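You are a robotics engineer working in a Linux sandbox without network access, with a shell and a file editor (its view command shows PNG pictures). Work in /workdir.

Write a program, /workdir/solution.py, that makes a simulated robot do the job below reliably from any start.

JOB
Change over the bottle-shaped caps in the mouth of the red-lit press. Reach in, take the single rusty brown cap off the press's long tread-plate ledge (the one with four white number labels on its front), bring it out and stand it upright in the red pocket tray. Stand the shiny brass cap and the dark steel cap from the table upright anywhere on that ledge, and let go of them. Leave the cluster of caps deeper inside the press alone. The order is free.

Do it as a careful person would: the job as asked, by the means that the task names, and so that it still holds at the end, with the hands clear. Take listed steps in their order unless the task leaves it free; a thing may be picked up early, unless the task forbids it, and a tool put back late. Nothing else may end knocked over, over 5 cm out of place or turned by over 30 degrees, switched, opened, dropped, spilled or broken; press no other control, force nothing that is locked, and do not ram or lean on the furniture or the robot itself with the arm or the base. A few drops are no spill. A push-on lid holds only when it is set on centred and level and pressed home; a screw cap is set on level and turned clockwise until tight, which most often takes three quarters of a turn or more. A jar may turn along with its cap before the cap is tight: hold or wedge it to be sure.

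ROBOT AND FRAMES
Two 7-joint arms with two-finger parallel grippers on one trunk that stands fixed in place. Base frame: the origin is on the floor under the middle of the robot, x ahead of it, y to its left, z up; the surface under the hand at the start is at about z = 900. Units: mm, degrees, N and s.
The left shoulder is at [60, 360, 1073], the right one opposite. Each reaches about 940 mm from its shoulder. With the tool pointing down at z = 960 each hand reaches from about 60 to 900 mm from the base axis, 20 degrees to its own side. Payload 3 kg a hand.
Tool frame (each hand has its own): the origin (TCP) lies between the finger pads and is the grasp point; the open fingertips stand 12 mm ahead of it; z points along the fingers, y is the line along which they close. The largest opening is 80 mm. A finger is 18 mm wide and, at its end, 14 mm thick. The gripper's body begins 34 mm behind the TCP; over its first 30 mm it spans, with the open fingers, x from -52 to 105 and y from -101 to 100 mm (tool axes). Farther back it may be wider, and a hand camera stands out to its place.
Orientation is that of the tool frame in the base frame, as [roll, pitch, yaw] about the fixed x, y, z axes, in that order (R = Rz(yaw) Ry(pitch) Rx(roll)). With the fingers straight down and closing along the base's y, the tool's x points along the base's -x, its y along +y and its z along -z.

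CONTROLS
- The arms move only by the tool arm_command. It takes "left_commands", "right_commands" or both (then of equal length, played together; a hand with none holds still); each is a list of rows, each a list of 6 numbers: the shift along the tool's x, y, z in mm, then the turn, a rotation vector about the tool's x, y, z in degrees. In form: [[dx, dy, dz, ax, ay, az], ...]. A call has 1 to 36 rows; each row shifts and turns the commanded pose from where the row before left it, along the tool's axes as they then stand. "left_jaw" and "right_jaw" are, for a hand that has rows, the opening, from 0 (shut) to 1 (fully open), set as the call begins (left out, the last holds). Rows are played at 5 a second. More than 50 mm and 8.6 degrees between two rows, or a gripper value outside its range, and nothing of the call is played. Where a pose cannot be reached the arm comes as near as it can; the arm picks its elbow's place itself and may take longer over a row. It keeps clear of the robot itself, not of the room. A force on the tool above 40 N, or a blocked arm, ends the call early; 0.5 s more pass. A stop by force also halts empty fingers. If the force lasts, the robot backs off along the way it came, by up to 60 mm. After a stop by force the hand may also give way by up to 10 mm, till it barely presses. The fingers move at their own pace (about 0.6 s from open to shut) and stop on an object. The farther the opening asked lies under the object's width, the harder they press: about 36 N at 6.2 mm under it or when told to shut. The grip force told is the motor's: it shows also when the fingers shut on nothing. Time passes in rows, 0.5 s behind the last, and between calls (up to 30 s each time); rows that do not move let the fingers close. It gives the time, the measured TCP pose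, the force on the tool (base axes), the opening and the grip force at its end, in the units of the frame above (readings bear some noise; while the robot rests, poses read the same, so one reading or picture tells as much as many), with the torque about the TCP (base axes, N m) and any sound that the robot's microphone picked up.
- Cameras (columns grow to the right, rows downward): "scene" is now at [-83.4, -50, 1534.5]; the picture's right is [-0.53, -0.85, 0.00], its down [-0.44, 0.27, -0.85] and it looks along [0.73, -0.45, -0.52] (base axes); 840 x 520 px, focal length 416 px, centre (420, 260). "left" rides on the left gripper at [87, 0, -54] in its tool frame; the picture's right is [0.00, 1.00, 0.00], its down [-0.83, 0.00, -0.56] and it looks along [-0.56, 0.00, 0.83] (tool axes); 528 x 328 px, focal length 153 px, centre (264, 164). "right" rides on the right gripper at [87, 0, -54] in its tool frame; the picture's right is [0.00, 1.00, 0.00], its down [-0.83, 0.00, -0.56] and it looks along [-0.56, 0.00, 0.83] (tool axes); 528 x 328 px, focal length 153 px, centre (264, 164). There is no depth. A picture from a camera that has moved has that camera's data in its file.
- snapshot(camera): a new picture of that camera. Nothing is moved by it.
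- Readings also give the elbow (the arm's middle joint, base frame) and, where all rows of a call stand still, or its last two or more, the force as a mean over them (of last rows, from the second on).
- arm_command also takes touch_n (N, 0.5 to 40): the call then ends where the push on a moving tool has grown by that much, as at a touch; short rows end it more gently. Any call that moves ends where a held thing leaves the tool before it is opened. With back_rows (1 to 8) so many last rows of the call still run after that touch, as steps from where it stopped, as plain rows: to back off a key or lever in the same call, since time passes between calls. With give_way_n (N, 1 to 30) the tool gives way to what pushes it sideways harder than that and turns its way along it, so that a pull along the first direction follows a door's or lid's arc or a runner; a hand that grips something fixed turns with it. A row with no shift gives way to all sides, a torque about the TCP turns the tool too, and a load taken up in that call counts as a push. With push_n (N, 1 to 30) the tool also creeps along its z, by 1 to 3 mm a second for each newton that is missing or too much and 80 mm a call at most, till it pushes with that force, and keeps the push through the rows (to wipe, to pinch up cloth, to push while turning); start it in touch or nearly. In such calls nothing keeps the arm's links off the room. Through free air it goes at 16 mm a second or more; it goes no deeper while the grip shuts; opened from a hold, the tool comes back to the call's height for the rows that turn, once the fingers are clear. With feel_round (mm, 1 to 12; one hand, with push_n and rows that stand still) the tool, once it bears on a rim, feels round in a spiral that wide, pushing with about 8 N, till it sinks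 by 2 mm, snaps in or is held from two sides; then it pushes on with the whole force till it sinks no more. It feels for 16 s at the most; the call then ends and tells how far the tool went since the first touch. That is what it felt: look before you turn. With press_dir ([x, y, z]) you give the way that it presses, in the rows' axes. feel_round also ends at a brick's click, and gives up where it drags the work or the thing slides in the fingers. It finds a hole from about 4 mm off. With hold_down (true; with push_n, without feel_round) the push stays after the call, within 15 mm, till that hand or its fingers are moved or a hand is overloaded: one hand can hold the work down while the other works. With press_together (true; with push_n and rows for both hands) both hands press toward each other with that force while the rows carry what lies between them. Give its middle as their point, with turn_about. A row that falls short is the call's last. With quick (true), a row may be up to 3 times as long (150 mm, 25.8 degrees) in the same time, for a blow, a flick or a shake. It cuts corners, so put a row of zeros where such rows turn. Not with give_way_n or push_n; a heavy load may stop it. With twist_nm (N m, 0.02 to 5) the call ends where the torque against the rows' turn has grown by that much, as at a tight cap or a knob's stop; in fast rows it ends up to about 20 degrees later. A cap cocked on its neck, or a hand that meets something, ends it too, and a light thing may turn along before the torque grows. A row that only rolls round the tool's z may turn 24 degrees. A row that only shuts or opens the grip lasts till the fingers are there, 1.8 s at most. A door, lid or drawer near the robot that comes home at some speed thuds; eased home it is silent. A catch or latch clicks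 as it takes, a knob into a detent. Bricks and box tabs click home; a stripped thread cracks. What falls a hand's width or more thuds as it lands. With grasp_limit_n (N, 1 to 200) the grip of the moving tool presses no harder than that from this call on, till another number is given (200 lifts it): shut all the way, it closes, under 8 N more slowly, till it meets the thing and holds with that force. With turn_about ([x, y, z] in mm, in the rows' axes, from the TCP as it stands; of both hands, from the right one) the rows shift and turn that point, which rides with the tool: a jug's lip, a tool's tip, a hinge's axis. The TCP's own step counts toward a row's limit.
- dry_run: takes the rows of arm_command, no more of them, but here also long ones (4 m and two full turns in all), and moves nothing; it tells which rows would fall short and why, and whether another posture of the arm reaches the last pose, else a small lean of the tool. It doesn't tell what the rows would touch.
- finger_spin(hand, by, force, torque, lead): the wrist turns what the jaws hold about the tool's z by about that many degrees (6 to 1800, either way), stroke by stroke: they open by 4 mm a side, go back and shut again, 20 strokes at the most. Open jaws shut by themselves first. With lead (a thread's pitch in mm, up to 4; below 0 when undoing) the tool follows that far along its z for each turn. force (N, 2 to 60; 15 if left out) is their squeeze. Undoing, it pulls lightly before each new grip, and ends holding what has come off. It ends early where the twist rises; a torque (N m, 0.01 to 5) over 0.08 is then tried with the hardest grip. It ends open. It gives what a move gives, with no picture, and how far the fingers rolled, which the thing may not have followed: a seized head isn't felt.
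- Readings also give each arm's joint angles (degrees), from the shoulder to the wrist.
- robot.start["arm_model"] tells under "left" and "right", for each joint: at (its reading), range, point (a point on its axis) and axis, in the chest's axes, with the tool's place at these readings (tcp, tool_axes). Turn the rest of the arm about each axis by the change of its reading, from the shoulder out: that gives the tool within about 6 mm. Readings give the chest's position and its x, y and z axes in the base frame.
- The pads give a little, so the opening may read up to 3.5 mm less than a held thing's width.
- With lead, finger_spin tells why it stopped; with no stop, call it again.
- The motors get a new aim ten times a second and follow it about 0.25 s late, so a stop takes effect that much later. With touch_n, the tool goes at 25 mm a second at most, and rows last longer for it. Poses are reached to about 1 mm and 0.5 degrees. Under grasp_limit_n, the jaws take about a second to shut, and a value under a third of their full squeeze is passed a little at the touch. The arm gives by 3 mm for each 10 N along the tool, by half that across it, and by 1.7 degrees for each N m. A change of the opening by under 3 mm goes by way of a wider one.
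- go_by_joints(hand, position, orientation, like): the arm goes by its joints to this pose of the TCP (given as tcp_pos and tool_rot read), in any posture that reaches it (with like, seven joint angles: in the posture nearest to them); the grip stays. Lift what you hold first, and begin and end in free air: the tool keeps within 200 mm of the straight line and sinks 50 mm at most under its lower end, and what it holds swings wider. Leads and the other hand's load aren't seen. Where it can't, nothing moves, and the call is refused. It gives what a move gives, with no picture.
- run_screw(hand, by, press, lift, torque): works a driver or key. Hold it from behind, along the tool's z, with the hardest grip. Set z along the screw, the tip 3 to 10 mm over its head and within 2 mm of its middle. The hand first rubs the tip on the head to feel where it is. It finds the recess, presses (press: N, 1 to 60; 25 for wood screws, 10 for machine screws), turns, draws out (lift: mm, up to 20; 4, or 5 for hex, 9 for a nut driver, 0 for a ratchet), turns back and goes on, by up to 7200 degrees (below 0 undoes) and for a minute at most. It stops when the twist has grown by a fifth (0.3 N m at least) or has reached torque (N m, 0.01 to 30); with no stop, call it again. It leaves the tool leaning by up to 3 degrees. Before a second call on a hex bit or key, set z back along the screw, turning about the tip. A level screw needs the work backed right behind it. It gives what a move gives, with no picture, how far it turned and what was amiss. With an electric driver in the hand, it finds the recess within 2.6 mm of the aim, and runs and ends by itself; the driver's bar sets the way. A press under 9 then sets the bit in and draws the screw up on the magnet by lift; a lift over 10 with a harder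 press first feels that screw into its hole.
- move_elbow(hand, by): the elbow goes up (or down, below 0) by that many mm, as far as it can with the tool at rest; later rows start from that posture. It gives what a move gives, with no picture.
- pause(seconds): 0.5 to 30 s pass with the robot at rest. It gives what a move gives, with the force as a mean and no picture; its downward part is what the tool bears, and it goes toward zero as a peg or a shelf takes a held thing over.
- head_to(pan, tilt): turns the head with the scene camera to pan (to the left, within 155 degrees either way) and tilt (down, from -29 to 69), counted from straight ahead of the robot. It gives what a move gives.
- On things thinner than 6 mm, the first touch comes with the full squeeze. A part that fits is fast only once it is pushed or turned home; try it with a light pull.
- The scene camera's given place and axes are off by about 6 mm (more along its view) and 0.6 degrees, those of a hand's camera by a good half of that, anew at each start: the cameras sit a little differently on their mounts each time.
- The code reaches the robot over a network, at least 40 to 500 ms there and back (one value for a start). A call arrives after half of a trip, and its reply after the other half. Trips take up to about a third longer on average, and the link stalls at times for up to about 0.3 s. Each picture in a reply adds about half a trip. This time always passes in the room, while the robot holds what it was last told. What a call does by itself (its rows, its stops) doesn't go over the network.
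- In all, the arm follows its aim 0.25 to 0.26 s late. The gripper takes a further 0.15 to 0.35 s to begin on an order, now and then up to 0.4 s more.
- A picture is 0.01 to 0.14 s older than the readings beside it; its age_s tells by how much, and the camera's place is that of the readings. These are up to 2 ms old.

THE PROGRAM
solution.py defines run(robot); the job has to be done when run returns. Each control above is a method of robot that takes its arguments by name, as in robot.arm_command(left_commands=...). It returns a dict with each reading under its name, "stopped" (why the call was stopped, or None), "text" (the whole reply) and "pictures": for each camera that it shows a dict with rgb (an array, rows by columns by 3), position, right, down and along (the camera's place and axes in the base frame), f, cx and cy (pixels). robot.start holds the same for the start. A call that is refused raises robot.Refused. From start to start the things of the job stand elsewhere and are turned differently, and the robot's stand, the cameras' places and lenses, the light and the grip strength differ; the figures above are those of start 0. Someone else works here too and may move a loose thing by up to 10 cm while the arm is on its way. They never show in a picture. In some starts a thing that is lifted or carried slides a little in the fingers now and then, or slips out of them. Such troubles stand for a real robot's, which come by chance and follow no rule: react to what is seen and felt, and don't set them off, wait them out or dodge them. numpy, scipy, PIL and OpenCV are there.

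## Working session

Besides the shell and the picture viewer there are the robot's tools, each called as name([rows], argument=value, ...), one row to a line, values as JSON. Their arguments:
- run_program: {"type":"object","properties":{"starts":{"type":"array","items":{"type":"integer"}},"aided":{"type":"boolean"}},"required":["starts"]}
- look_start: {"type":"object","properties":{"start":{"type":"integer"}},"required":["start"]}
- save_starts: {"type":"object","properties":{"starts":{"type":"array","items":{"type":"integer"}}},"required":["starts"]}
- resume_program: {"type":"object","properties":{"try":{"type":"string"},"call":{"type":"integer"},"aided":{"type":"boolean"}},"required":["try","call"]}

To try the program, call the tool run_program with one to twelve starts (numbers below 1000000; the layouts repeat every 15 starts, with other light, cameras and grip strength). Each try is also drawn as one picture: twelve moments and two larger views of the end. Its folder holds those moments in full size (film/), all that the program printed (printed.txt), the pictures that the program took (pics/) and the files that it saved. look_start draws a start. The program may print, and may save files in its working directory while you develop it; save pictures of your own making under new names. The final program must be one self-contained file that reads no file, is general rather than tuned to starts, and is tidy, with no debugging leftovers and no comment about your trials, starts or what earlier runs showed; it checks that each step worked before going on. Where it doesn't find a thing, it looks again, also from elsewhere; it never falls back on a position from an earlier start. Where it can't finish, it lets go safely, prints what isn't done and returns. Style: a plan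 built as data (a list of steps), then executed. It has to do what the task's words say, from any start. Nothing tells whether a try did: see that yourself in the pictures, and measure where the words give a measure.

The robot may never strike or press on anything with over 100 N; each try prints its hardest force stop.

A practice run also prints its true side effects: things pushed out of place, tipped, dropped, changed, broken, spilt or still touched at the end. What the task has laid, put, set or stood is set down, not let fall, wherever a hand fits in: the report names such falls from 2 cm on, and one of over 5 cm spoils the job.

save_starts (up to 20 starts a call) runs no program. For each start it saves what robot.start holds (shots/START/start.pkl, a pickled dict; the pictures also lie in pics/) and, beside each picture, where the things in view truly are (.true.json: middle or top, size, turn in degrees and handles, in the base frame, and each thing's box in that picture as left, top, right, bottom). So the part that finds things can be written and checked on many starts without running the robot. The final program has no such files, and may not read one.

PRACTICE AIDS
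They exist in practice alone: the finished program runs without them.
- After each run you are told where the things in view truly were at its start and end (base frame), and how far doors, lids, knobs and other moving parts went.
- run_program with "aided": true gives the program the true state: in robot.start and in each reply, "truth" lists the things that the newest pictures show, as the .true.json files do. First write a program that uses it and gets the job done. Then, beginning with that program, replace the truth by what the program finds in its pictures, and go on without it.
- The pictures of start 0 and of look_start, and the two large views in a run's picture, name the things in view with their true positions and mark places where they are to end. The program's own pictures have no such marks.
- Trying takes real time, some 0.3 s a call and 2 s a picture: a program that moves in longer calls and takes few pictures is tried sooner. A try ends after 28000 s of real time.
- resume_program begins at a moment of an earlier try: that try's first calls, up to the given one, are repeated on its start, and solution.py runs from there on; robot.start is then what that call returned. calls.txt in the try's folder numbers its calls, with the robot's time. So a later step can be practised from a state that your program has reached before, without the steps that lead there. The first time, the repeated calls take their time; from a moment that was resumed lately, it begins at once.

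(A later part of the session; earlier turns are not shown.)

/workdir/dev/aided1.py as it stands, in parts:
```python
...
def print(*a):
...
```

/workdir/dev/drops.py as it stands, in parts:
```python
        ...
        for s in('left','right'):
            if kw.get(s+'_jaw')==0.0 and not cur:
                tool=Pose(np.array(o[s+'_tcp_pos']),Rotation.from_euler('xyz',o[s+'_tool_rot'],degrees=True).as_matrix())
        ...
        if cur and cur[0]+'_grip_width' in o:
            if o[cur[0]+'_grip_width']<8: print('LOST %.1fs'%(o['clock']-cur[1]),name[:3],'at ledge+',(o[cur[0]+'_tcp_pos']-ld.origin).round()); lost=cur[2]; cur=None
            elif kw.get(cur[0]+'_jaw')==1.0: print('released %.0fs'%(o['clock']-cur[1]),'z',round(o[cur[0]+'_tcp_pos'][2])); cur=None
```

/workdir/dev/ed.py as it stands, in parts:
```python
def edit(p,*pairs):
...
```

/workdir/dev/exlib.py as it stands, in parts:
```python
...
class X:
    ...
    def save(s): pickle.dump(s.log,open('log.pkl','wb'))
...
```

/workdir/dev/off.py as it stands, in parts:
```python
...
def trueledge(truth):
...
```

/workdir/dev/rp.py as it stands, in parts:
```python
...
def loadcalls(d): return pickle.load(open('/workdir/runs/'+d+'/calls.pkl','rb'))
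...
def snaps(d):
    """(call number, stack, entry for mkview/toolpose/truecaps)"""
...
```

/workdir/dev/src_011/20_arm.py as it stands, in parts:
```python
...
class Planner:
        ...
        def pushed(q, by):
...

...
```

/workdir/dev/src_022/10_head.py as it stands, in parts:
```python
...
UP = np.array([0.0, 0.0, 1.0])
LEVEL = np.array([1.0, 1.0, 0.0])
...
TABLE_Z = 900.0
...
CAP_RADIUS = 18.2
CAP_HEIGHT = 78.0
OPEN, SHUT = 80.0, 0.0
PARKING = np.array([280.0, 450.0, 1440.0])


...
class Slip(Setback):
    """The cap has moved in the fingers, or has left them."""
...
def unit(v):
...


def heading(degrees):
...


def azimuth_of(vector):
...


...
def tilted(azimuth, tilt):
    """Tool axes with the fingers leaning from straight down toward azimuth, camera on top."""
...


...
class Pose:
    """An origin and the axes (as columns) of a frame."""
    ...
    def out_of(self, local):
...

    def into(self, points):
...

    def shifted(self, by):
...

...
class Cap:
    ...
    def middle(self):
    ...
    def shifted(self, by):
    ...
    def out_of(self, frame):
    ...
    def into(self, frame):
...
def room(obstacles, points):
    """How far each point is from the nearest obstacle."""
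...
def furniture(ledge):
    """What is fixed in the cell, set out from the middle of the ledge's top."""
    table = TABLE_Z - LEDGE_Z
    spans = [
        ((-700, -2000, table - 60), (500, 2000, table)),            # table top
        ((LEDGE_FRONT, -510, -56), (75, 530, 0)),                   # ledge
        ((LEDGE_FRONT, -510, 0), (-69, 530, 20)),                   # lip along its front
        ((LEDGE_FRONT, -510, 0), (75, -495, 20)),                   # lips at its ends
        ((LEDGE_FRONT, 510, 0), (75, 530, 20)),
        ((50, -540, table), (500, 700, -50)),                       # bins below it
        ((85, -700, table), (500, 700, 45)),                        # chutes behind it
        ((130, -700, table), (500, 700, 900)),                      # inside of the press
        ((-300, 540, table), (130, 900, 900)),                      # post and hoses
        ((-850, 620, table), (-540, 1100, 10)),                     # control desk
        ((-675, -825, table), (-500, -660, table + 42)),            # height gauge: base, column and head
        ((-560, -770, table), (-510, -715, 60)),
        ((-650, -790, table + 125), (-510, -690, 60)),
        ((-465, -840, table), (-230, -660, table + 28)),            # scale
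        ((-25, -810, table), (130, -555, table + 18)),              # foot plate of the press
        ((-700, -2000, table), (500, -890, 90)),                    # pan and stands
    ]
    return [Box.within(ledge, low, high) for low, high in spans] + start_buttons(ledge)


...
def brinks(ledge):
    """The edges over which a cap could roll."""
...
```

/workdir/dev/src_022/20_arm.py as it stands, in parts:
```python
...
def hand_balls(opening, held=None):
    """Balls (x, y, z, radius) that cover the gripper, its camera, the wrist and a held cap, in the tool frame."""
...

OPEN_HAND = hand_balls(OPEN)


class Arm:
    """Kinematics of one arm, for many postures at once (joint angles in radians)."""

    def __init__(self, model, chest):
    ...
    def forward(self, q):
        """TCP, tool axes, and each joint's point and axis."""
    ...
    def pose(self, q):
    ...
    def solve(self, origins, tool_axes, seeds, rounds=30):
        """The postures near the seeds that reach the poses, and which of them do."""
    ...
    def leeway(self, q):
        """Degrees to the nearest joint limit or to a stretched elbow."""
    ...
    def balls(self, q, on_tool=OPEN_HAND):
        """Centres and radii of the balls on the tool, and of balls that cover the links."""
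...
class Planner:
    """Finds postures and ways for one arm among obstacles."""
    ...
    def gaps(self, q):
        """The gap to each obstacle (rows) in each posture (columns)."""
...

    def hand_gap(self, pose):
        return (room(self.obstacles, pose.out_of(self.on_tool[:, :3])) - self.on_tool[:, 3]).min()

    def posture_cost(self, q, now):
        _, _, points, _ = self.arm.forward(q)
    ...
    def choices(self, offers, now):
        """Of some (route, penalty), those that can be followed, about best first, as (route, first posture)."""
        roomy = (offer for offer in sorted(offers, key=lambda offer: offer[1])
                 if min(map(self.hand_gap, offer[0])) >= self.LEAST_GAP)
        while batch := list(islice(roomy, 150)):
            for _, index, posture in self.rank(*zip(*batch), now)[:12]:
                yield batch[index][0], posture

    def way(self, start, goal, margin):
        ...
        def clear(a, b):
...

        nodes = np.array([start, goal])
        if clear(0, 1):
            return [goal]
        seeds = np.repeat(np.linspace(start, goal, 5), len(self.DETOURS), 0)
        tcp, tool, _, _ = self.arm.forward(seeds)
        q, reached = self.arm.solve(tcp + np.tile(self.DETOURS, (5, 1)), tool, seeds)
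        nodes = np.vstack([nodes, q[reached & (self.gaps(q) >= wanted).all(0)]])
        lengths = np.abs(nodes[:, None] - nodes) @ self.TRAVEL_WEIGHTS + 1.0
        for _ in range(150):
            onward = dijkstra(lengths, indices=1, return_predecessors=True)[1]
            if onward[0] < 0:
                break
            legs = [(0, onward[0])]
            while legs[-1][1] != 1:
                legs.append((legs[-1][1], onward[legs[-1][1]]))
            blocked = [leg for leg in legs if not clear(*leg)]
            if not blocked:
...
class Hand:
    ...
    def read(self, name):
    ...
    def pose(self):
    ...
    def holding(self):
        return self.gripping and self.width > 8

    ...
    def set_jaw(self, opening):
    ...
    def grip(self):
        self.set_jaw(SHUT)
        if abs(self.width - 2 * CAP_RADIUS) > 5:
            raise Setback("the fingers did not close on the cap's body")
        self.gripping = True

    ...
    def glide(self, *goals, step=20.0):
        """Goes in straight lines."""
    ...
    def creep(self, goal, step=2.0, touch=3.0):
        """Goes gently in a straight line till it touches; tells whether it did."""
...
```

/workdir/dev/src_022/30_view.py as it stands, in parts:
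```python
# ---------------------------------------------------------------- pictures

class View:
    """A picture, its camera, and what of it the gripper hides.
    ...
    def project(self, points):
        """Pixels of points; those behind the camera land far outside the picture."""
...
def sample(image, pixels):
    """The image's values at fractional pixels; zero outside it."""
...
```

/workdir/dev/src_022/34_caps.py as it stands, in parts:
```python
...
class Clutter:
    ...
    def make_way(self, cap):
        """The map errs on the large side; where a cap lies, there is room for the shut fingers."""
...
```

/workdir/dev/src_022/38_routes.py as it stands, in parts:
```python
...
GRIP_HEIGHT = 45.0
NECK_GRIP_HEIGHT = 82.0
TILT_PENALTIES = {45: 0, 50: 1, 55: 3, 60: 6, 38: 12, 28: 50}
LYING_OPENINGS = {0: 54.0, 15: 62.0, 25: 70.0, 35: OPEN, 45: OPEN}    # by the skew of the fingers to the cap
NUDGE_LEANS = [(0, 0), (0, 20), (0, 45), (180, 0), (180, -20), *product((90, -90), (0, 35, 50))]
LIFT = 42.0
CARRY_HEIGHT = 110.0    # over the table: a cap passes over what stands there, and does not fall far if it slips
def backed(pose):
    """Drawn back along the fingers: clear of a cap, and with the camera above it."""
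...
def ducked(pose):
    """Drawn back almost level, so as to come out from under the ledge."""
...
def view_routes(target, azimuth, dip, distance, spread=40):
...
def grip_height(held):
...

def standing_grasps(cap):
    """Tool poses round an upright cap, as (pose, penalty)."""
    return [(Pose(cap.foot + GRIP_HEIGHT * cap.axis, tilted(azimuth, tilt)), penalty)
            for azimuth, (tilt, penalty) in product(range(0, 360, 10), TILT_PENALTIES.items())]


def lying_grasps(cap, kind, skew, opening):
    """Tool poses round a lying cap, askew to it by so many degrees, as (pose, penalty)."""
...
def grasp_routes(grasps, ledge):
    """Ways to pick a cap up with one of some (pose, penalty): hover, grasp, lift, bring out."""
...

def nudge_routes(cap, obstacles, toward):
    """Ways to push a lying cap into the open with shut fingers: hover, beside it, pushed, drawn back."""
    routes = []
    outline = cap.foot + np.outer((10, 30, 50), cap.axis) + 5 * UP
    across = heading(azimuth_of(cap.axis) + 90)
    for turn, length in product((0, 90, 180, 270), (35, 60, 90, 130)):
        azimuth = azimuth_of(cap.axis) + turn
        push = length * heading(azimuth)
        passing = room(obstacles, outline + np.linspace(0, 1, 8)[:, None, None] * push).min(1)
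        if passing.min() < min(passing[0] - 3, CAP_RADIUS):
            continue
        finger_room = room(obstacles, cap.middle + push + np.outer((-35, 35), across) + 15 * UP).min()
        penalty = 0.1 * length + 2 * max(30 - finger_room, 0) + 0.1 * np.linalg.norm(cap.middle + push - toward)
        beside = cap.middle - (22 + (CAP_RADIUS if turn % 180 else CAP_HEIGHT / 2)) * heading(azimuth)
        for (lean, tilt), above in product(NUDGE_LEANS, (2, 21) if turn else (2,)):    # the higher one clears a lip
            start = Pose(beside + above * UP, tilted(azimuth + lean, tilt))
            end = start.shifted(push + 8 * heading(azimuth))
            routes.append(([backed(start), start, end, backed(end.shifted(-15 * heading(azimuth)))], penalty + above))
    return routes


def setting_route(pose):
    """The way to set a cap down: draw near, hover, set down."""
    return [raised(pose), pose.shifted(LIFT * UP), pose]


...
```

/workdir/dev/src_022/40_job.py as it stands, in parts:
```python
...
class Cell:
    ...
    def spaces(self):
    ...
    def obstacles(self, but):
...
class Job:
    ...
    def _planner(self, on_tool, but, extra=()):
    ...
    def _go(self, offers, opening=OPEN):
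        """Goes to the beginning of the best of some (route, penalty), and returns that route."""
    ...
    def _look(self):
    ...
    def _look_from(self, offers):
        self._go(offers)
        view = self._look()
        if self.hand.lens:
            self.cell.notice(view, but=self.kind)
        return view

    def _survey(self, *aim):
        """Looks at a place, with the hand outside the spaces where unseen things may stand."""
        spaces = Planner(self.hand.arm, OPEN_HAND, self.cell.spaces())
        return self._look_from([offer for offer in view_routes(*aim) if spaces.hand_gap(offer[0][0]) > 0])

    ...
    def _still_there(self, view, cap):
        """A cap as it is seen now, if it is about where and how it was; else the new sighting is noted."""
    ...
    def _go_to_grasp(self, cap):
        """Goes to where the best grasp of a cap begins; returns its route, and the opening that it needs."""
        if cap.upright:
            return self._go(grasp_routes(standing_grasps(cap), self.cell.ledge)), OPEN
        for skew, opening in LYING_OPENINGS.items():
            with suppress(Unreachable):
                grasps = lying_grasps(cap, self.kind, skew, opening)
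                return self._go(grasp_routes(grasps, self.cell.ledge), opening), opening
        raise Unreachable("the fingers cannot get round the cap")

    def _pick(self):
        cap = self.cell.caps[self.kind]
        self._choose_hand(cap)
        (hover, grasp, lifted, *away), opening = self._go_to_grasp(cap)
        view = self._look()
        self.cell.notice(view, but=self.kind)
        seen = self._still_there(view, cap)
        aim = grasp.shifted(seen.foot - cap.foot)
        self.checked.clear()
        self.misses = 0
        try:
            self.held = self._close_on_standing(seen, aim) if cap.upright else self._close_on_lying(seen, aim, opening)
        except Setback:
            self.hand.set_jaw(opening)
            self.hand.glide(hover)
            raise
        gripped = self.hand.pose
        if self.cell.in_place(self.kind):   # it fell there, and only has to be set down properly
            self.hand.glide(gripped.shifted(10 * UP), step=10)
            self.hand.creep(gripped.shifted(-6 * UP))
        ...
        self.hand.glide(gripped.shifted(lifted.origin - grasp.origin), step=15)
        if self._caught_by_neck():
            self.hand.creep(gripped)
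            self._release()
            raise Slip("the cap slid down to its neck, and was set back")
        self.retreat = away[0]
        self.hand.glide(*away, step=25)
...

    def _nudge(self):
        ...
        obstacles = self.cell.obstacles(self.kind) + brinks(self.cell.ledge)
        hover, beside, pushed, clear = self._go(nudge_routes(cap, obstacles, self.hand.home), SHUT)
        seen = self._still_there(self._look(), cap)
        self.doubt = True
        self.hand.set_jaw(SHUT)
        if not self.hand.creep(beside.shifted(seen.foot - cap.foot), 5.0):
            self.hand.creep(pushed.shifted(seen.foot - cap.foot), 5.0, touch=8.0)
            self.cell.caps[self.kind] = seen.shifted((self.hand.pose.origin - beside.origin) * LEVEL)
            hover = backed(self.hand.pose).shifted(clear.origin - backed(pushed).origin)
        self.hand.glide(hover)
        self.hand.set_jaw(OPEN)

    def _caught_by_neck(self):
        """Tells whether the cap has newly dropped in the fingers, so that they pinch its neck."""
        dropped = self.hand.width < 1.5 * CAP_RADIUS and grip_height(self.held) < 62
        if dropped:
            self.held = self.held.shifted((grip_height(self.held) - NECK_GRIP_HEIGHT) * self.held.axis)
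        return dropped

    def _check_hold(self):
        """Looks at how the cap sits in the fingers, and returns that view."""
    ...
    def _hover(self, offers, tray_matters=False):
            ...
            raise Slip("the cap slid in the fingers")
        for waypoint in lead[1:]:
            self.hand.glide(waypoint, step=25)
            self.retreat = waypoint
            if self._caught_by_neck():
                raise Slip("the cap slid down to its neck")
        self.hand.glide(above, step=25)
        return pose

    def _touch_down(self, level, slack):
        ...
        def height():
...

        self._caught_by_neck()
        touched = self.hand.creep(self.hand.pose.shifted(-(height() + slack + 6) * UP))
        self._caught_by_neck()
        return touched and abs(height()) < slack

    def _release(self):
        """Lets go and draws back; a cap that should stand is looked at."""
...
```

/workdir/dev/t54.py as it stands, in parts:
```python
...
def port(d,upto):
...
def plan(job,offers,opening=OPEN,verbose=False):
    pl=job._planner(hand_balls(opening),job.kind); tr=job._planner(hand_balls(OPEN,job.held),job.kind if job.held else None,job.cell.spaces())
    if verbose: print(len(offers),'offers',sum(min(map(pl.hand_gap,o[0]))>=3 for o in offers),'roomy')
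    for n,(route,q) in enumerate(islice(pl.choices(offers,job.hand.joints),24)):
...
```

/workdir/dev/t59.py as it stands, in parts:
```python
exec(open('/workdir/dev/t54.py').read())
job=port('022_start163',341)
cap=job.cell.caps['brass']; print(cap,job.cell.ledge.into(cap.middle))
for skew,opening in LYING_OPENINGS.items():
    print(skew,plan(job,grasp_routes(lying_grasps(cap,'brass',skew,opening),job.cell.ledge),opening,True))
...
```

View /tmp/a.png

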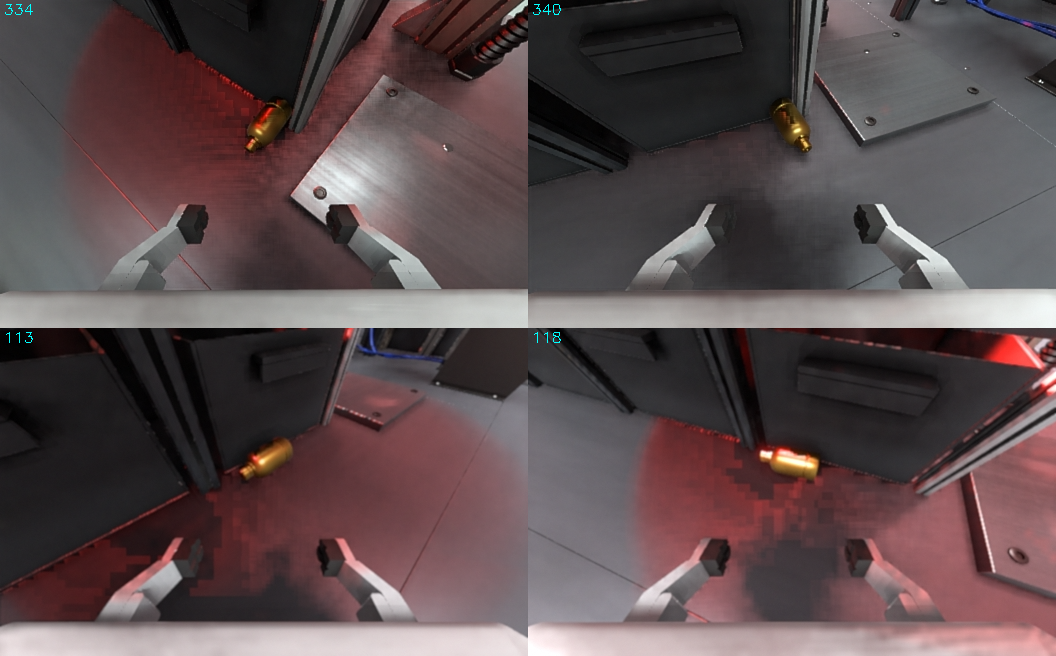

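```bash
cd /workdir/dev; cat > t60.py <<'P'
exec(open('/workdir/dev/t54.py').read())
ims=[]
for d,ns in (('022_start163',(334,340)),('022_start112',(118,))):
    job=port(d,60); S={n:e for n,_,e in snaps(d)}; led=trueledge(loadcalls(d)[0]['truth'])
    for n in ns:
        e=S[n]; v=View(e['pictures']['right'],None,**job.hand.lens)
        X,Y=np.meshgrid(np.arange(140,-80,-1.),np.arange(50,-620,-1.),indexing='ij')
        P=led.out_of(np.stack([X,Y,np.full_like(X,-266)],-1))
        im=np.clip((sample(v.rgb,v.project(P))/255)**0.55*255,0,255).astype(np.uint8).copy()
        for x in (0,50,100): cv2.line(im,(0,140-x),(8,140-x),(0,255,255)); im[140-x,::12]=(0,255,255)
        for y in range(0,-601,-100): cv2.putText(im,str(y),(50-y-10,215),0,0.35,(0,255,255)); im[::12,50-y]=(0,255,255)
        ims.append(im)
Image.fromarray(np.vstack(ims)).resize((1005,990)).save('/tmp/a.png')
P
python t60.py >/dev/null
```

```text
(no output)
```

View /tmp/a.png

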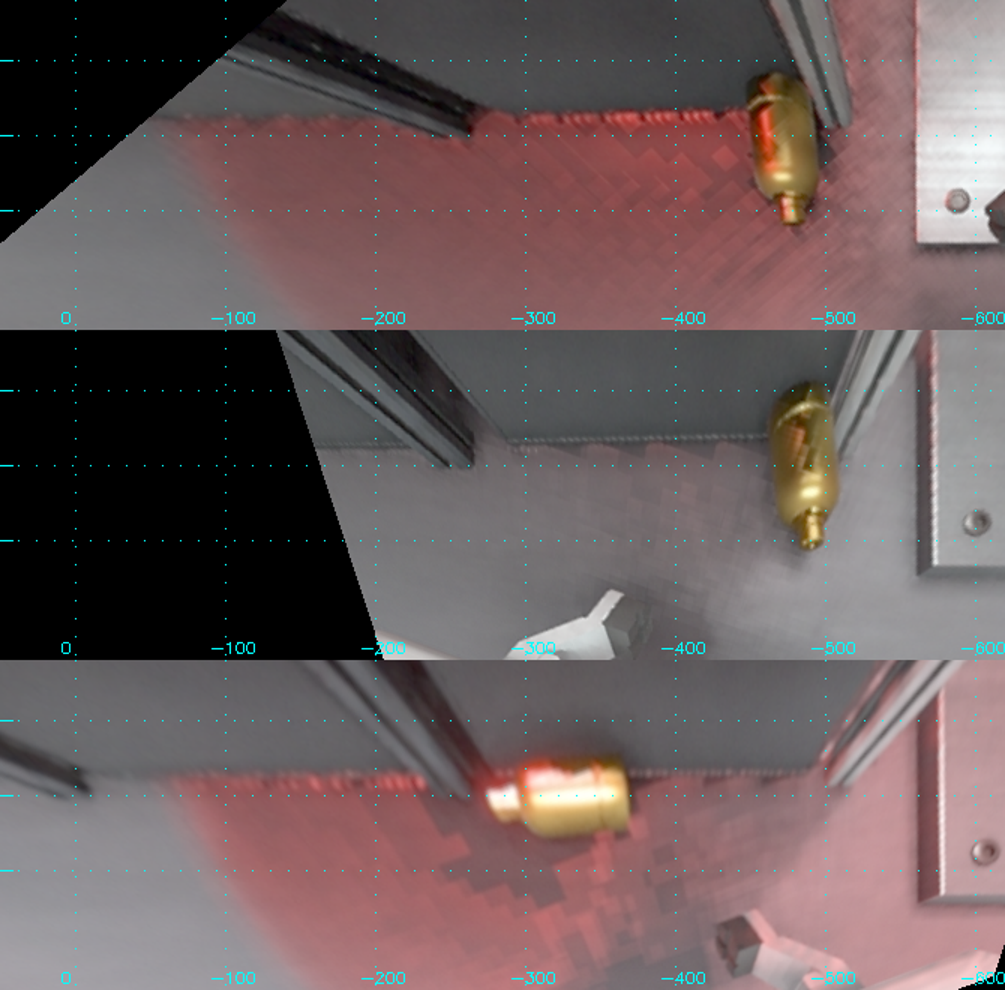

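```bash
cd /workdir/dev; cat devwrap.py; cat > t61.py <<'P'
exec(open('/workdir/dev/t54.py').read())
ims=[]
for d,ns in (('022_start163',(340,)),('022_start112',(113,118,))):
    job=port(d,60); S={n:e for n,_,e in snaps(d)}; led=trueledge(loadcalls(d)[0]['truth'])
    for n in ns:
        e=S[n]; v=View(e['pictures']['right'],None,**job.hand.lens); print('eye',led.into(v.camera.origin)+[0,0,266])
        Z,Y=np.meshgrid(np.arange(220,0,-1.),np.arange(-220,-540,-1.),indexing='ij')
        P=led.out_of(np.stack([np.full_like(Z,63),Y,Z-266],-1))
        im=np.clip((sample(v.rgb,v.project(P))/128)**0.7*255,0,255).astype(np.uint8).copy()
        for z in (50,100,150,200): im[220-z,::12]=(0,255,255)
        for y in range(-300,-501,-100): im[::12,-220-y]=(0,255,255)
        ims.append(im)
Image.fromarray(np.hstack(ims)).resize((1440,330)).save('/tmp/a.png')
P
python t61.py | grep eye
```

```text
# ---- development wrapper: records every call
import pickle as _pickle, time as _time, traceback as _tb
_run = run
class _Proxy:
    def __init__(s, robot): s.r = robot; s.start = robot.start; s.Refused = robot.Refused; s.calls = []; s.log = open('log.txt', 'w'); s.clock = 0
    def __getattr__(s, name):
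        def call(**kw):
            import sys
            f = sys._getframe(1); st = []
            while f and len(st) < 7: st.append(f.f_code.co_name); f = f.f_back
            try: o = getattr(s.r, name)(**kw)
            except s.r.Refused as e:
                s.calls.append((name, kw, 'refused', st)); print(len(s.calls), name, 'REFUSED', e, file=s.log, flush=True); raise
            s.calls.append((name, kw, o, st)); s.clock = o.get('clock', s.clock)
            side = kw.get('hand') or kw.get('camera') or ('left' if 'left_commands' in kw else 'right')
            print(len(s.calls), s.clock, name, '<'.join(x for x in st if x not in ('play', 'run', 'carry_out', '<genexpr>', '<module>')), o.get(side + '_tcp_pos', ''), o.get(side + '_grip_width', ''), o.get('stopped') or '', file=s.log, flush=True)
            return o
        return call
def run(robot):
    p = _Proxy(robot); t = _time.process_time()
    if robot.start.get('clock', 0) > 1:     # resumed: bring the arms to a start posture
        base = _pickle.load(open('/workdir/shots/0/start.pkl', 'rb'))
        for side in ('right', 'left'):
            if robot.start[side + '_tcp_pos'][2] < 1400:
                o = robot.go_by_joints(hand=side, position=[330, -420 if side == 'right' else 420, 1400], orientation=[180, 0, 180], like=[4, -33, -7, 101, -4, 112, -3])
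        p.start = {**base, **o, **robot.snapshot(camera='scene')}
    try: _run(p)
    finally:
        _pickle.dump((p.start, p.calls), open('calls.pkl', 'wb')); print('cpu', round(_time.process_time() - t), 'clock', p.clock)
eye [-102.23 -431.28  175.71]
eye [ -90.1  -226.36  155.5 ]
eye [ -91.74 -379.7   181.01]
```

View /tmp/a.png

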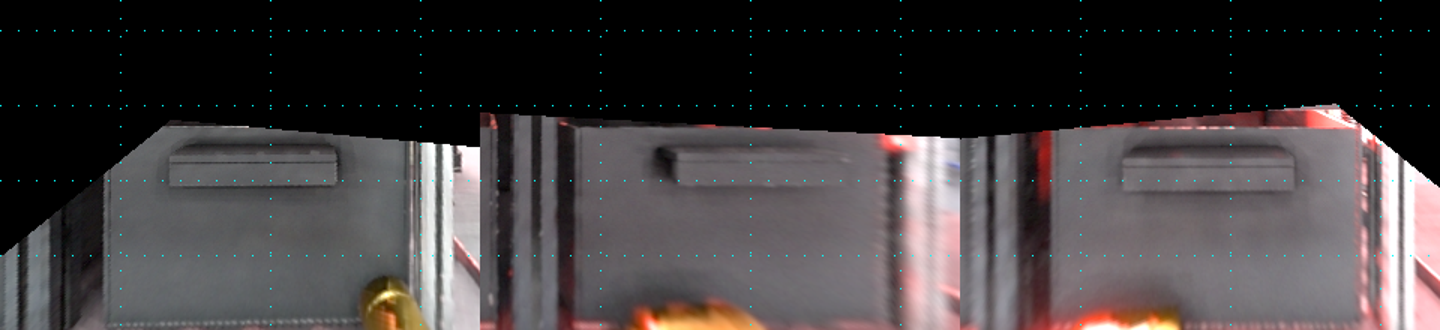

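```bash
cd /workdir/dev; python - <<'P'
exec(open('/workdir/dev/ed.py').read())
edit('10_head.py',
("OPEN, SHUT = 80.0, 0.0\n","OPEN, SHUT = 80.0, 0.0\nGRIPPING = 29.5        # the full squeeze on a cap's body; the fingers cannot snap onto its neck and flick it away\n"),
("""        ((50, -540, table), (500, 700, -50)),                       # bins below it
""","""        ((61, -520, table), (500, 700, -50)),                       # bins below it
        ((48, -520, table + 98), (500, 700, -50)),                  # their handles, and the posts between them
        *[((48, y - 14, table), (90, y + 14, -50)) for y in range(-510, 511, 255)],
"""))
edit('20_arm.py',
("return self.gripping and self.width > 8","return self.gripping and self.width > GRIPPING + 1.5"),
("""        self.set_jaw(SHUT)
        if abs(self.width - 2 * CAP_RADIUS) > 5:""","""        self.set_jaw(GRIPPING)
        if abs(self.width - 2 * CAP_RADIUS) > 4:"""),
("""        lengths = np.abs(nodes[:, None] - nodes) @ self.TRAVEL_WEIGHTS + 1.0
""","""        heights = self.arm.forward(nodes)[0][:, 2] - TABLE_Z
        lengths = np.abs(nodes[:, None] - nodes) @ self.TRAVEL_WEIGHTS + 0.003 * (heights[:, None] + heights)
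"""),
("""    def hand_gap(self, pose):
        return (room(self.obstacles, pose.out_of(self.on_tool[:, :3])) - self.on_tool[:, 3]).min()

""",""),
("""                 if min(map(self.hand_gap, offer[0])) >= self.LEAST_GAP)""","""                 if all(hand_gap(self.obstacles, pose, self.on_tool) >= self.LEAST_GAP for pose in offer[0]))"""),
("""OPEN_HAND = hand_balls(OPEN)
""","""OPEN_HAND = hand_balls(OPEN)


def hand_gap(obstacles, pose, balls=OPEN_HAND):
    return (room(obstacles, pose.out_of(balls[:, :3])) - balls[:, 3]).min()
"""))
s=open('src/38_routes.py').read()
a=s.index('def nudge_routes'); b=s.index('def setting_route')
s=s[:a]+'''def nudge_starts(cap, azimuth):
    """Poses of the shut fingers from which they can move a lying cap toward an azimuth, as (pose, penalty)."""
    way = heading(azimuth)
    lengthways = cap.axis @ way
    behind = cap.middle - (22 + (CAP_HEIGHT / 2 if abs(lengthways) > 0.5 else CAP_RADIUS)) * way
    tips = np.array(list(product((-9, 9), (-14, 14), (-10, 12))))
    for lean, tilt in NUDGE_LEANS:
        axes = tilted(azimuth + lean, tilt)
        starts = [(behind + 2 * UP, 0)] + [(behind + 21 * UP, 8)] * int(lengthways > -0.5)    # that one clears a lip
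        for angle in (0,) if abs(lengthways) > 0.5 else (10, 30):
            normal = np.cos(np.radians(angle)) * UP - np.sin(np.radians(angle)) * way
            nearest = tips @ axes.T
            nearest = nearest[nearest @ normal < (nearest @ normal).min() + 1].mean(0)
            starts.append((cap.foot + 28 * cap.axis + CAP_RADIUS * normal - nearest + RAKE_HOVER * UP, 60 - angle))
        for origin, penalty in starts:
            if hand_gap([cap], Pose(origin, axes), OPEN_HAND[OPEN_HAND[:, 2] < -40]) > 0:
                yield Pose(origin, axes), penalty


def nudge_routes(cap, obstacles, toward):
    """Ways to push or rake a lying cap into the open with shut fingers: hover, at the cap, moved, drawn back."""
    routes = []
    outline = cap.foot + np.outer((10, 30, 50), cap.axis) + 5 * UP
    for azimuth, length in product(azimuth_of(cap.axis) + np.arange(0, 360, 90), (18, 35, 60, 90, 130, 180)):
        push = length * heading(azimuth)
        passing = room(obstacles, outline + np.linspace(0, 1, 8)[:, None, None] * push).min(1)
        if passing.min() < min(passing[0] - 3, CAP_RADIUS):
            continue
        grasps = [Pose(cap.middle + push + 7 * UP, tilted(azimuth_of(cap.axis) + turn, tilt))
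                  for turn, tilt in product((0, 180), (0, 25, 45))]
        cramped = max(8 - max(hand_gap(obstacles, grasp) for grasp in grasps), 0)
        worth = 3 * cramped + 0.1 * length + 0.1 * np.linalg.norm(cap.middle + push - toward)
        for start, penalty in nudge_starts(cap, azimuth):
            end = start.shifted(push + 8 * heading(azimuth))
            routes.append(([backed(start), start, end, backed(end.shifted(15 * UP))], worth + penalty))
    return routes


'''+s[b:]
open('src/38_routes.py','w').write(s)
edit('38_routes.py',
("NECK_GRIP_HEIGHT = 82.0\n",""),
("LYING_OPENINGS = {0: 54.0, 15: 62.0, 25: 70.0, 35: OPEN, 45: OPEN}    # by the skew of the fingers to the cap\n",
 "LYING_GRIPS = [(0, 54.0), (15, 62.0), (25, 70.0), (35, OPEN), (0, 47.0)]    # the fingers' skew to the cap, and opening\n"),
("NUDGE_LEANS = [(0, 0), (0, 20), (0, 45), (180, 0), (180, -20), *product((90, -90), (0, 35, 50))]\n",
 "NUDGE_LEANS = [(0, 0), (0, 20), (0, 45), *product([180], (-20, 0, 45, 58, 70)), *product((90, -90), (0, 35, 50))]\nRAKE_HOVER = 7.0        # a rake begins so far above the cap, and goes the rest by touch\n"),
("""def standing_grasps(cap):
    \"\"\"Tool poses round an upright cap, as (pose, penalty).\"\"\"
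    return [(Pose(cap.foot + GRIP_HEIGHT * cap.axis, tilted(azimuth, tilt)), penalty)
            for azimuth, (tilt, penalty) in product(range(0, 360, 10), TILT_PENALTIES.items())]
""","""def standing_grasps(cap, kind):
    \"\"\"Tool poses round an upright cap, as (pose, penalty); on the way to the ledge, the hand should turn little.\"\"\"
    turning = 0.0 if kind == "rusty" else 0.15
    return [(Pose(cap.foot + GRIP_HEIGHT * cap.axis, tilted(azimuth, tilt)), penalty + turning * abs(azimuth))
            for azimuth, (tilt, penalty) in product(range(-180, 180, 10), TILT_PENALTIES.items())]
"""))
edit('40_job.py',
("""        spaces = Planner(self.hand.arm, OPEN_HAND, self.cell.spaces())
        return self._look_from([offer for offer in view_routes(*aim) if spaces.hand_gap(offer[0][0]) > 0])""",
"""        return self._look_from([offer for offer in view_routes(*aim) if hand_gap(self.cell.spaces(), offer[0][0]) > 0])"""),
("standing_grasps(cap), self","standing_grasps(cap, self.kind), self"),
("for skew, opening in LYING_OPENINGS.items():","for skew, opening in LYING_GRIPS:"),
("""        if self._caught_by_neck():
            self.hand.creep(gripped)
            self._release()
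            raise Slip("the cap slid down to its neck, and was set back")
""",""),
("""        hover, beside, pushed, clear = self._go(nudge_routes(cap, obstacles, self.hand.home), SHUT)
        seen = self._still_there(self._look(), cap)
        self.doubt = True
        self.hand.set_jaw(SHUT)
        if not self.hand.creep(beside.shifted(seen.foot - cap.foot), 5.0):
            self.hand.creep(pushed.shifted(seen.foot - cap.foot), 5.0, touch=8.0)
            self.cell.caps[self.kind] = seen.shifted((self.hand.pose.origin - beside.origin) * LEVEL)
            hover = backed(self.hand.pose).shifted(clear.origin - backed(pushed).origin)
        self.hand.glide(hover)
        self.hand.set_jaw(OPEN)
""","""        hover, start, end, _ = self._go(nudge_routes(cap, obstacles, self.hand.home), SHUT)
        seen = self._still_there(self._look(), cap)
        self.doubt = True
        self.hand.set_jaw(SHUT)
        if not self.hand.creep(start.shifted(seen.foot - cap.foot), 5.0):
            if start.origin[2] > cap.middle[2] + CAP_RADIUS + RAKE_HOVER:
                self.hand.creep(self.hand.pose.shifted(-2 * RAKE_HOVER * UP), 1.0)
            began = self.hand.pose
            self.hand.creep(began.shifted(end.origin - start.origin), 5.0, touch=12.0)
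            self.cell.caps[self.kind] = seen.shifted((self.hand.pose.origin - began.origin) * LEVEL / 2)
            self.hand.glide(self.hand.pose.shifted(15 * UP), step=10)
            hover = backed(self.hand.pose)
        self.hand.glide(hover)
        self.hand.set_jaw(OPEN)
"""),
("""    def _caught_by_neck(self):
        \"\"\"Tells whether the cap has newly dropped in the fingers, so that they pinch its neck.\"\"\"
        dropped = self.hand.width < 1.5 * CAP_RADIUS and grip_height(self.held) < 62
        if dropped:
            self.held = self.held.shifted((grip_height(self.held) - NECK_GRIP_HEIGHT) * self.held.axis)
        return dropped

""",""),
("""        view = self._look()
        self._caught_by_neck()
""","""        view = self._look()
"""),
("""        for waypoint in lead[1:]:
            self.hand.glide(waypoint, step=25)
            self.retreat = waypoint
            if self._caught_by_neck():
                raise Slip("the cap slid down to its neck")
        self.hand.glide(above, step=25)
        return pose
""","""        self.retreat = lead[-1]
        self.hand.glide(*lead[1:], above, step=25)
        return pose
"""),
("""        self._caught_by_neck()
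        touched = self.hand.creep(self.hand.pose.shifted(-(height() + slack + 6) * UP))
        self._caught_by_neck()
""","""        touched = self.hand.creep(self.hand.pose.shifted(-(height() + slack + 6) * UP))
"""))
P
sed -i 's/LYING_OPENINGS.items()/LYING_GRIPS/' t54.py t56.py t59.py; sed -i 's/min(map(pl.hand_gap,o\[0\]))>=3/min(hand_gap(pl.obstacles,p,pl.on_tool) for p in o[0])>=3/' t54.py
sed -i "s/if kw.get(s+'_jaw')==0.0 and not cur:/if kw.get(s+'_jaw',1)<0.4 and '_nudge' not in st and not cur:/; s/if o\[cur\[0\]+'_grip_width'\]<8:/if o[cur[0]+'_grip_width']<(8 if d<'023' else 31):/" drops.py
cat > t62.py <<'P'
exec(open('/workdir/dev/t54.py').read())
for d,n,kind in (('022_start112',119,'brass'),('022_start163',341,'brass'),('022_start147',59,'rusty'),('021_start141',44,'rusty')):
    job=port(d,n); cap=job.cell.caps[kind]; print('>>',d,job.cell.ledge.into(cap.middle),azimuth_of(cap.axis)); t=time.time()
    for skew,opening in LYING_GRIPS:
        r=plan(job,grasp_routes(lying_grasps(cap,kind,skew,opening),job.cell.ledge),opening)
        if r: print('>> grasp',skew,opening); break
    job.cell.clutter.make_way(cap)
    r=plan(job,nudge_routes(cap,job.cell.obstacles(kind)+brinks(job.cell.ledge),job.hand.home),SHUT)
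    print('>>',r and (r[1].origin-cap.middle,r[2].origin-r[1].origin,r[1].axes[:,2]),round(time.time()-t))
P
python t62.py | grep '>>'
```

```text
>> 022_start112 [  31.99 -333.58 -247.8 ] 97.57511274161003
>> None 2
>> 022_start163 [  24.69 -482.58 -247.8 ] -174.5015621124317
>> None 3
>> 022_start147 [-416.89 -356.14 -247.8 ] -90.50181837249188
>> (array([ 0.1, 11. , 37.2]), array([  -1.21, -137.99,    0.  ]), array([-0.,  0., -1.])) 6
>> 021_start141 [ -23.7  -454.41   18.2 ] 5.058561725223844
>> (array([-12.31, -24.28,  37.37]), array([-3.79, 42.83,  0.  ]), array([ 0.76,  0.07, -0.64])) 3
```

```bash
cd /workdir/dev; grep -n "def nudge_starts" -A40 src/38_routes.py | head -45; cat > t63.py <<'P'
exec(open('/workdir/dev/t54.py').read())
for d,n,kind in (('022_start112',119,'brass'),('022_start163',341,'brass')):
    job=port(d,n); cap=job.cell.caps[kind]; pl=job._planner(hand_balls(SHUT),job.kind)
    offers=nudge_routes(cap,job.cell.obstacles(kind)+brinks(job.cell.ledge),job.hand.home); print('>>',d,len(offers))
    for r,pen in offers:
        p=r[2].origin-r[1].origin
        if p[0]<-120 and p[0]>-150 and r[1].axes[0,2]>0.6:
            G=np.array([[hand_gap([o],q,pl.on_tool) for o in pl.obstacles] for q in r])
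            print('>>',r[1].origin-cap.middle,r[1].axes[:,2],round(pen),G.min(1).round(),G.argmin(1))
P
python t63.py | grep '>>'
```

```text
129:def nudge_starts(cap, azimuth):
130-    """Poses of the shut fingers from which they can move a lying cap toward an azimuth, as (pose, penalty)."""
131-    way = heading(azimuth)
132-    lengthways = cap.axis @ way
133-    behind = cap.middle - (22 + (CAP_HEIGHT / 2 if abs(lengthways) > 0.5 else CAP_RADIUS)) * way
134-    tips = np.array(list(product((-9, 9), (-14, 14), (-10, 12))))
135-    for lean, tilt in NUDGE_LEANS:
136-        axes = tilted(azimuth + lean, tilt)
137-        starts = [(behind + 2 * UP, 0)] + [(behind + 21 * UP, 8)] * int(lengthways > -0.5)    # that one clears a lip
138-        for angle in (0,) if abs(lengthways) > 0.5 else (10, 30):
139-            normal = np.cos(np.radians(angle)) * UP - np.sin(np.radians(angle)) * way
140-            nearest = tips @ axes.T
141-            nearest = nearest[nearest @ normal < (nearest @ normal).min() + 1].mean(0)
142-            starts.append((cap.foot + 28 * cap.axis + CAP_RADIUS * normal - nearest + RAKE_HOVER * UP, 60 - angle))
143-        for origin, penalty in starts:
144-            if hand_gap([cap], Pose(origin, axes), OPEN_HAND[OPEN_HAND[:, 2] < -40]) > 0:
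145-                yield Pose(origin, axes), penalty
146-
147-
148-def nudge_routes(cap, obstacles, toward):
149-    """Ways to push or rake a lying cap into the open with shut fingers: hover, at the cap, moved, drawn back."""
150-    routes = []
151-    outline = cap.foot + np.outer((10, 30, 50), cap.axis) + 5 * UP
152-    for azimuth, length in product(azimuth_of(cap.axis) + np.arange(0, 360, 90), (18, 35, 60, 90, 130, 180)):
153-        push = length * heading(azimuth)
154-        passing = room(obstacles, outline + np.linspace(0, 1, 8)[:, None, None] * push).min(1)
155-        if passing.min() < min(passing[0] - 3, CAP_RADIUS):
156-            continue
157-        grasps = [Pose(cap.middle + push + 7 * UP, tilted(azimuth_of(cap.axis) + turn, tilt))
158-                  for turn, tilt in product((0, 180), (0, 25, 45))]
159-        cramped = max(8 - max(hand_gap(obstacles, grasp) for grasp in grasps), 0)
160-        worth = 3 * cramped + 0.1 * length + 0.1 * np.linalg.norm(cap.middle + push - toward)
161-        for start, penalty in nudge_starts(cap, azimuth):
162-            end = start.shifted(push + 8 * heading(azimuth))
163-            routes.append(([backed(start), start, end, backed(end.shifted(15 * UP))], worth + penalty))
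164-    return routes
165-
166-
167-def setting_route(pose):
168-    """The way to set a cap down: draw near, hover, set down."""
169-    return [raised(pose), pose.shifted(LIFT * UP), pose]
>> 022_start112 566
>> [39.85  5.3  21.  ] [ 0.7   0.09 -0.71] 108 [-43. -66.  25.  13.] [1 6 0 1]
>> [  2.48 -10.77  39.77] [ 0.7   0.09 -0.71] 150 [-50. -32.  27.  51.] [1 6 1 1]
>> [ 8.37 -9.98 37.61] [ 0.7   0.09 -0.71] 130 [-52. -38.  29.  45.] [1 6 1 1]
>> [ -0.78 -11.2   38.91] [ 0.84  0.11 -0.53] 150 [-38.  -6.  34.  66.] [ 1  6  1 22]
>> [14.36 -9.19 30.92] [ 0.84  0.11 -0.53] 130 [-30. -21.  30.  68.] [ 1  6  0 22]
>> [ -3.54 -11.57  37.48] [ 0.93  0.12 -0.34] 150 [-9. 17. 23. 24.] [ 1  5  0 22]
>> [22.84 -8.06 27.8 ] [ 0.93  0.12 -0.34] 130 [-5. -9. 14. 34.] [ 1  5  0 22]
>> 022_start163 516
>> [ 8.84  0.85 40.05] [ 0.7   0.07 -0.71] 111 [-48. -31.  27.  52.] [1 6 1 1]
>> [ 5.57  0.54 39.19] [ 0.84  0.08 -0.53] 111 [-38.  -5.  35.  93.] [1 6 1 1]
>> [ 2.79  0.27 37.76] [ 0.94  0.09 -0.34] 111 [-8.  5. 23. 62.] [ 1 20  0 25]
```

```bash
cd /workdir/dev; python - <<'P'
exec(open('/workdir/dev/ed.py').read())
s=open('src/38_routes.py').read()
a=s.index('def nudge_starts'); b=s.index('def setting_route')
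s=s[:a]+'''def nudge_starts(cap, azimuth):
    """Poses of the shut fingers, behind a lying cap or over it, to move it toward an azimuth, as (pose, penalty)."""
    way = heading(azimuth)
    lengthways = cap.axis @ way
    behind = cap.middle - (22 + (CAP_HEIGHT / 2 if abs(lengthways) > 0.5 else CAP_RADIUS)) * way
    for lean, tilt in NUDGE_LEANS:
        axes = tilted(azimuth + lean, tilt)
        yield Pose(behind + 2 * UP, axes), 0
        if lengthways > -0.5:
            yield Pose(behind + 21 * UP, axes), 4      # this clears a lip
        corners = np.array(list(product((-9, 9), (-14, 14), (-10, 12)))) @ axes.T
        for angle in (0,) if abs(lengthways) > 0.5 else (10, 30):
            normal = np.cos(np.radians(angle)) * UP - np.sin(np.radians(angle)) * way
            touching = corners[corners @ normal < (corners @ normal).min() + 1].mean(0)
            contact = cap.foot + 28 * cap.axis + CAP_RADIUS * normal
            yield Pose(contact - touching + RAKE_HOVER * UP, axes), 70 - angle


def nudge_approaches(cap, azimuth):
    """The ways to those poses that keep clear of the cap, as (hover, start, penalty)."""
    return [(hover, start, penalty + extra) for start, penalty in nudge_starts(cap, azimuth)
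            for hover, extra in ((backed(start), 0), (ducked(start), 20))
            if all(hand_gap([cap], start.shifted(back * unit(hover.origin - start.origin)), SHUT_HAND) > -3
                   for back in range(0, 71, 14))]


def nudge_routes(cap, obstacles, toward):
    """Ways to push or rake a lying cap into the open: hover, at the cap, moved, drawn back."""
    routes = []
    outline = cap.foot + np.outer((10, 30, 50), cap.axis) + 5 * UP
    for azimuth in azimuth_of(cap.axis) + np.arange(0, 360, 90):
        approaches = nudge_approaches(cap, azimuth)
        for length in (18, 35, 60, 90, 130, 180):
            push = length * heading(azimuth)
            passing = room(obstacles, outline + np.linspace(0, 1, 8)[:, None, None] * push).min(1)
            if passing.min() < min(passing[0] - 3, CAP_RADIUS):
                break
            grasps = [Pose(cap.middle + push + 7 * UP, tilted(azimuth_of(cap.axis) + turn, tilt))
                      for turn, tilt in product((0, 180), (0, 25, 45))]
            cramped = max(8 - max(hand_gap(obstacles, grasp) for grasp in grasps), 0)
            cost = 3 * cramped + 0.1 * length + 0.1 * np.linalg.norm(cap.middle + push - toward)
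            stroke = push + 8 * heading(azimuth)
            routes += [([hover, start, start.shifted(stroke), hover.shifted(stroke + 15 * UP)], cost + penalty)
                       for hover, start, penalty in approaches]
    return routes


'''+s[b:]
open('src/38_routes.py','w').write(s)
edit('20_arm.py',("OPEN_HAND = hand_balls(OPEN)\n","OPEN_HAND, SHUT_HAND = hand_balls(OPEN), hand_balls(SHUT)\n"))
edit('40_job.py',("""            hover = backed(self.hand.pose)
""","""            hover = hover.shifted(self.hand.pose.origin - start.origin)
"""))
P
python t62.py | grep '>>'; ./build.sh dev; grep -n "the arm finds\|^1[12][0-9] " /workdir/runs/022_start112/calls.txt | sed -n 18,26p | cut -c1-120
```

```text
>> 022_start112 [  31.99 -333.58 -247.8 ] 97.57511274161003
>> None 2
>> 022_start163 [  24.69 -482.58 -247.8 ] -174.5015621124317
>> None 2
>> 022_start147 [-416.89 -356.14 -247.8 ] -90.50181837249188
>> (array([ 0.1, 11. , 37.2]), array([  -1.21, -137.99,    0.  ]), array([-0.,  0., -1.])) 5
>> 021_start141 [ -23.7  -454.41   18.2 ] 5.058561725223844
>> (array([  3.54, -40.04,  21.  ]), array([-3.79, 42.83,  0.  ]), array([ 0.76,  0.07, -0.64])) 3
1852 lines
127:127 220.1 s go_by_joints
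128:128 222.0 s go_by_joints
129:129 223.3 s go_by_joints
```

```bash
cd /workdir/dev; cat > t63.py <<'P'
exec(open('/workdir/dev/t54.py').read())
for d,n,kind in (('022_start112',119,'brass'),('022_start163',341,'brass')):
    job=port(d,n); cap=job.cell.caps[kind]; pl=job._planner(hand_balls(SHUT),job.kind)
    offers=nudge_routes(cap,job.cell.obstacles(kind)+brinks(job.cell.ledge),job.hand.home); print('>>',d,len(offers))
    for r,pen in offers:
        p=r[2].origin-r[1].origin
        if p[0]<-120 and p[0]>-150 and r[1].axes[0,2]>0.6:
            G=np.array([[hand_gap([o],q,pl.on_tool) for o in pl.obstacles] for q in r])
            print('>>',r[1].origin-cap.middle,r[1].axes[:,2],round(pen),G.min(1).round(),G.argmin(1))
            if G.min()>3:
                for P in r:
                    q,ok=job.hand.arm.solve(np.tile(P.origin,(24,1)),np.tile(P.axes,(24,1,1)),Planner.SEEDS); q=q[ok]
                    if len(q):
                        g=pl.gaps(q); lw=job.hand.arm.leeway(q); k=np.argsort(-np.minimum(g.min(0),lw))[:3]; print('>>     ',len(q),g.min(0)[k].round(),g.argmin(0)[k],lw[k].round(),np.degrees(q[k[0]]).round())
                    else: print('>>      none')
print('>>',np.degrees(job.hand.arm.low),np.degrees(job.hand.arm.high))
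P
python t63.py | grep '>>'
```

```text
>> 022_start112 1060
>> [39.85  5.3  21.  ] [ 0.7   0.09 -0.71] 104 [-43. -66.  25.  13.] [1 6 0 1]
>> [  2.48 -10.77  39.77] [ 0.7   0.09 -0.71] 160 [-50. -32.  27.  51.] [1 6 1 1]
>> [  2.48 -10.77  39.77] [ 0.7   0.09 -0.71] 180 [ 18. -32.  27.  22.] [ 1  6  1 22]
>> [ 8.37 -9.98 37.61] [ 0.7   0.09 -0.71] 140 [-52. -38.  29.  45.] [1 6 1 1]
>> [ 8.37 -9.98 37.61] [ 0.7   0.09 -0.71] 160 [ 14. -38.  29.  19.] [ 1  6  1 22]
>> [ -0.78 -11.2   38.91] [ 0.84  0.11 -0.53] 160 [-38.  -6.  34.  66.] [ 1  6  1 22]
>> [ -0.78 -11.2   38.91] [ 0.84  0.11 -0.53] 180 [42. -6. 34.  8.] [ 1  6  1 22]
>> [14.36 -9.19 30.92] [ 0.84  0.11 -0.53] 140 [-30. -21.  30.  68.] [ 1  6  0 22]
>> [14.36 -9.19 30.92] [ 0.84  0.11 -0.53] 160 [ 31. -21.  30.   0.] [ 1  6  0 22]
>> [ -3.54 -11.57  37.48] [ 0.93  0.12 -0.34] 160 [-9. 17. 23. 24.] [ 1  5  0 22]
>> [ -3.54 -11.57  37.48] [ 0.93  0.12 -0.34] 180 [45. 17. 23. -1.] [25  5  0 22]
>> [22.84 -8.06 27.8 ] [ 0.93  0.12 -0.34] 140 [-5. -9. 14. 34.] [ 1  5  0 22]
>> [22.84 -8.06 27.8 ] [ 0.93  0.12 -0.34] 160 [44. -9. 14. -2.] [ 0  5  0 22]
>> 022_start163 990
>> [ 8.84  0.85 40.05] [ 0.7   0.07 -0.71] 121 [-48. -31.  27.  52.] [1 6 1 1]
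>> [ 8.84  0.85 40.05] [ 0.7   0.07 -0.71] 141 [ 19. -31.  27.  68.] [ 1  6  1 25]
>> [ 5.57  0.54 39.19] [ 0.84  0.08 -0.53] 121 [-38.  -5.  35.  93.] [1 6 1 1]
>> [ 5.57  0.54 39.19] [ 0.84  0.08 -0.53] 141 [43. -5. 35. 53.] [ 1  6  1 25]
>> [ 2.79  0.27 37.76] [ 0.94  0.09 -0.34] 121 [-8.  5. 23. 62.] [ 1 20  0 25]
>> [ 2.79  0.27 37.76] [ 0.94  0.09 -0.34] 141 [52.  5. 23. 38.] [25 20  0 25]
>>      2 [52. 52.] [25 25] [15. 11.] [ 10.  24. -18. 111. 149.  28.  31.]
>>      23 [5. 5. 5.] [20 20 20] [10. 10.  9.] [ 146.  -79. -109.   65.   42.  -23.   72.]
>>      2 [23. 23.] [0 0] [14. 10.] [  8.  31. -17. 103. 150.  28.  31.]
>>      2 [38. 38.] [25 25] [16. 15.] [  8.   2. -20. 138. 148.  33.  22.]
>> [-164.  -99. -164.    6. -164.  -33. -209.] [164.  99. 164. 174. 164. 179. 119.]
```

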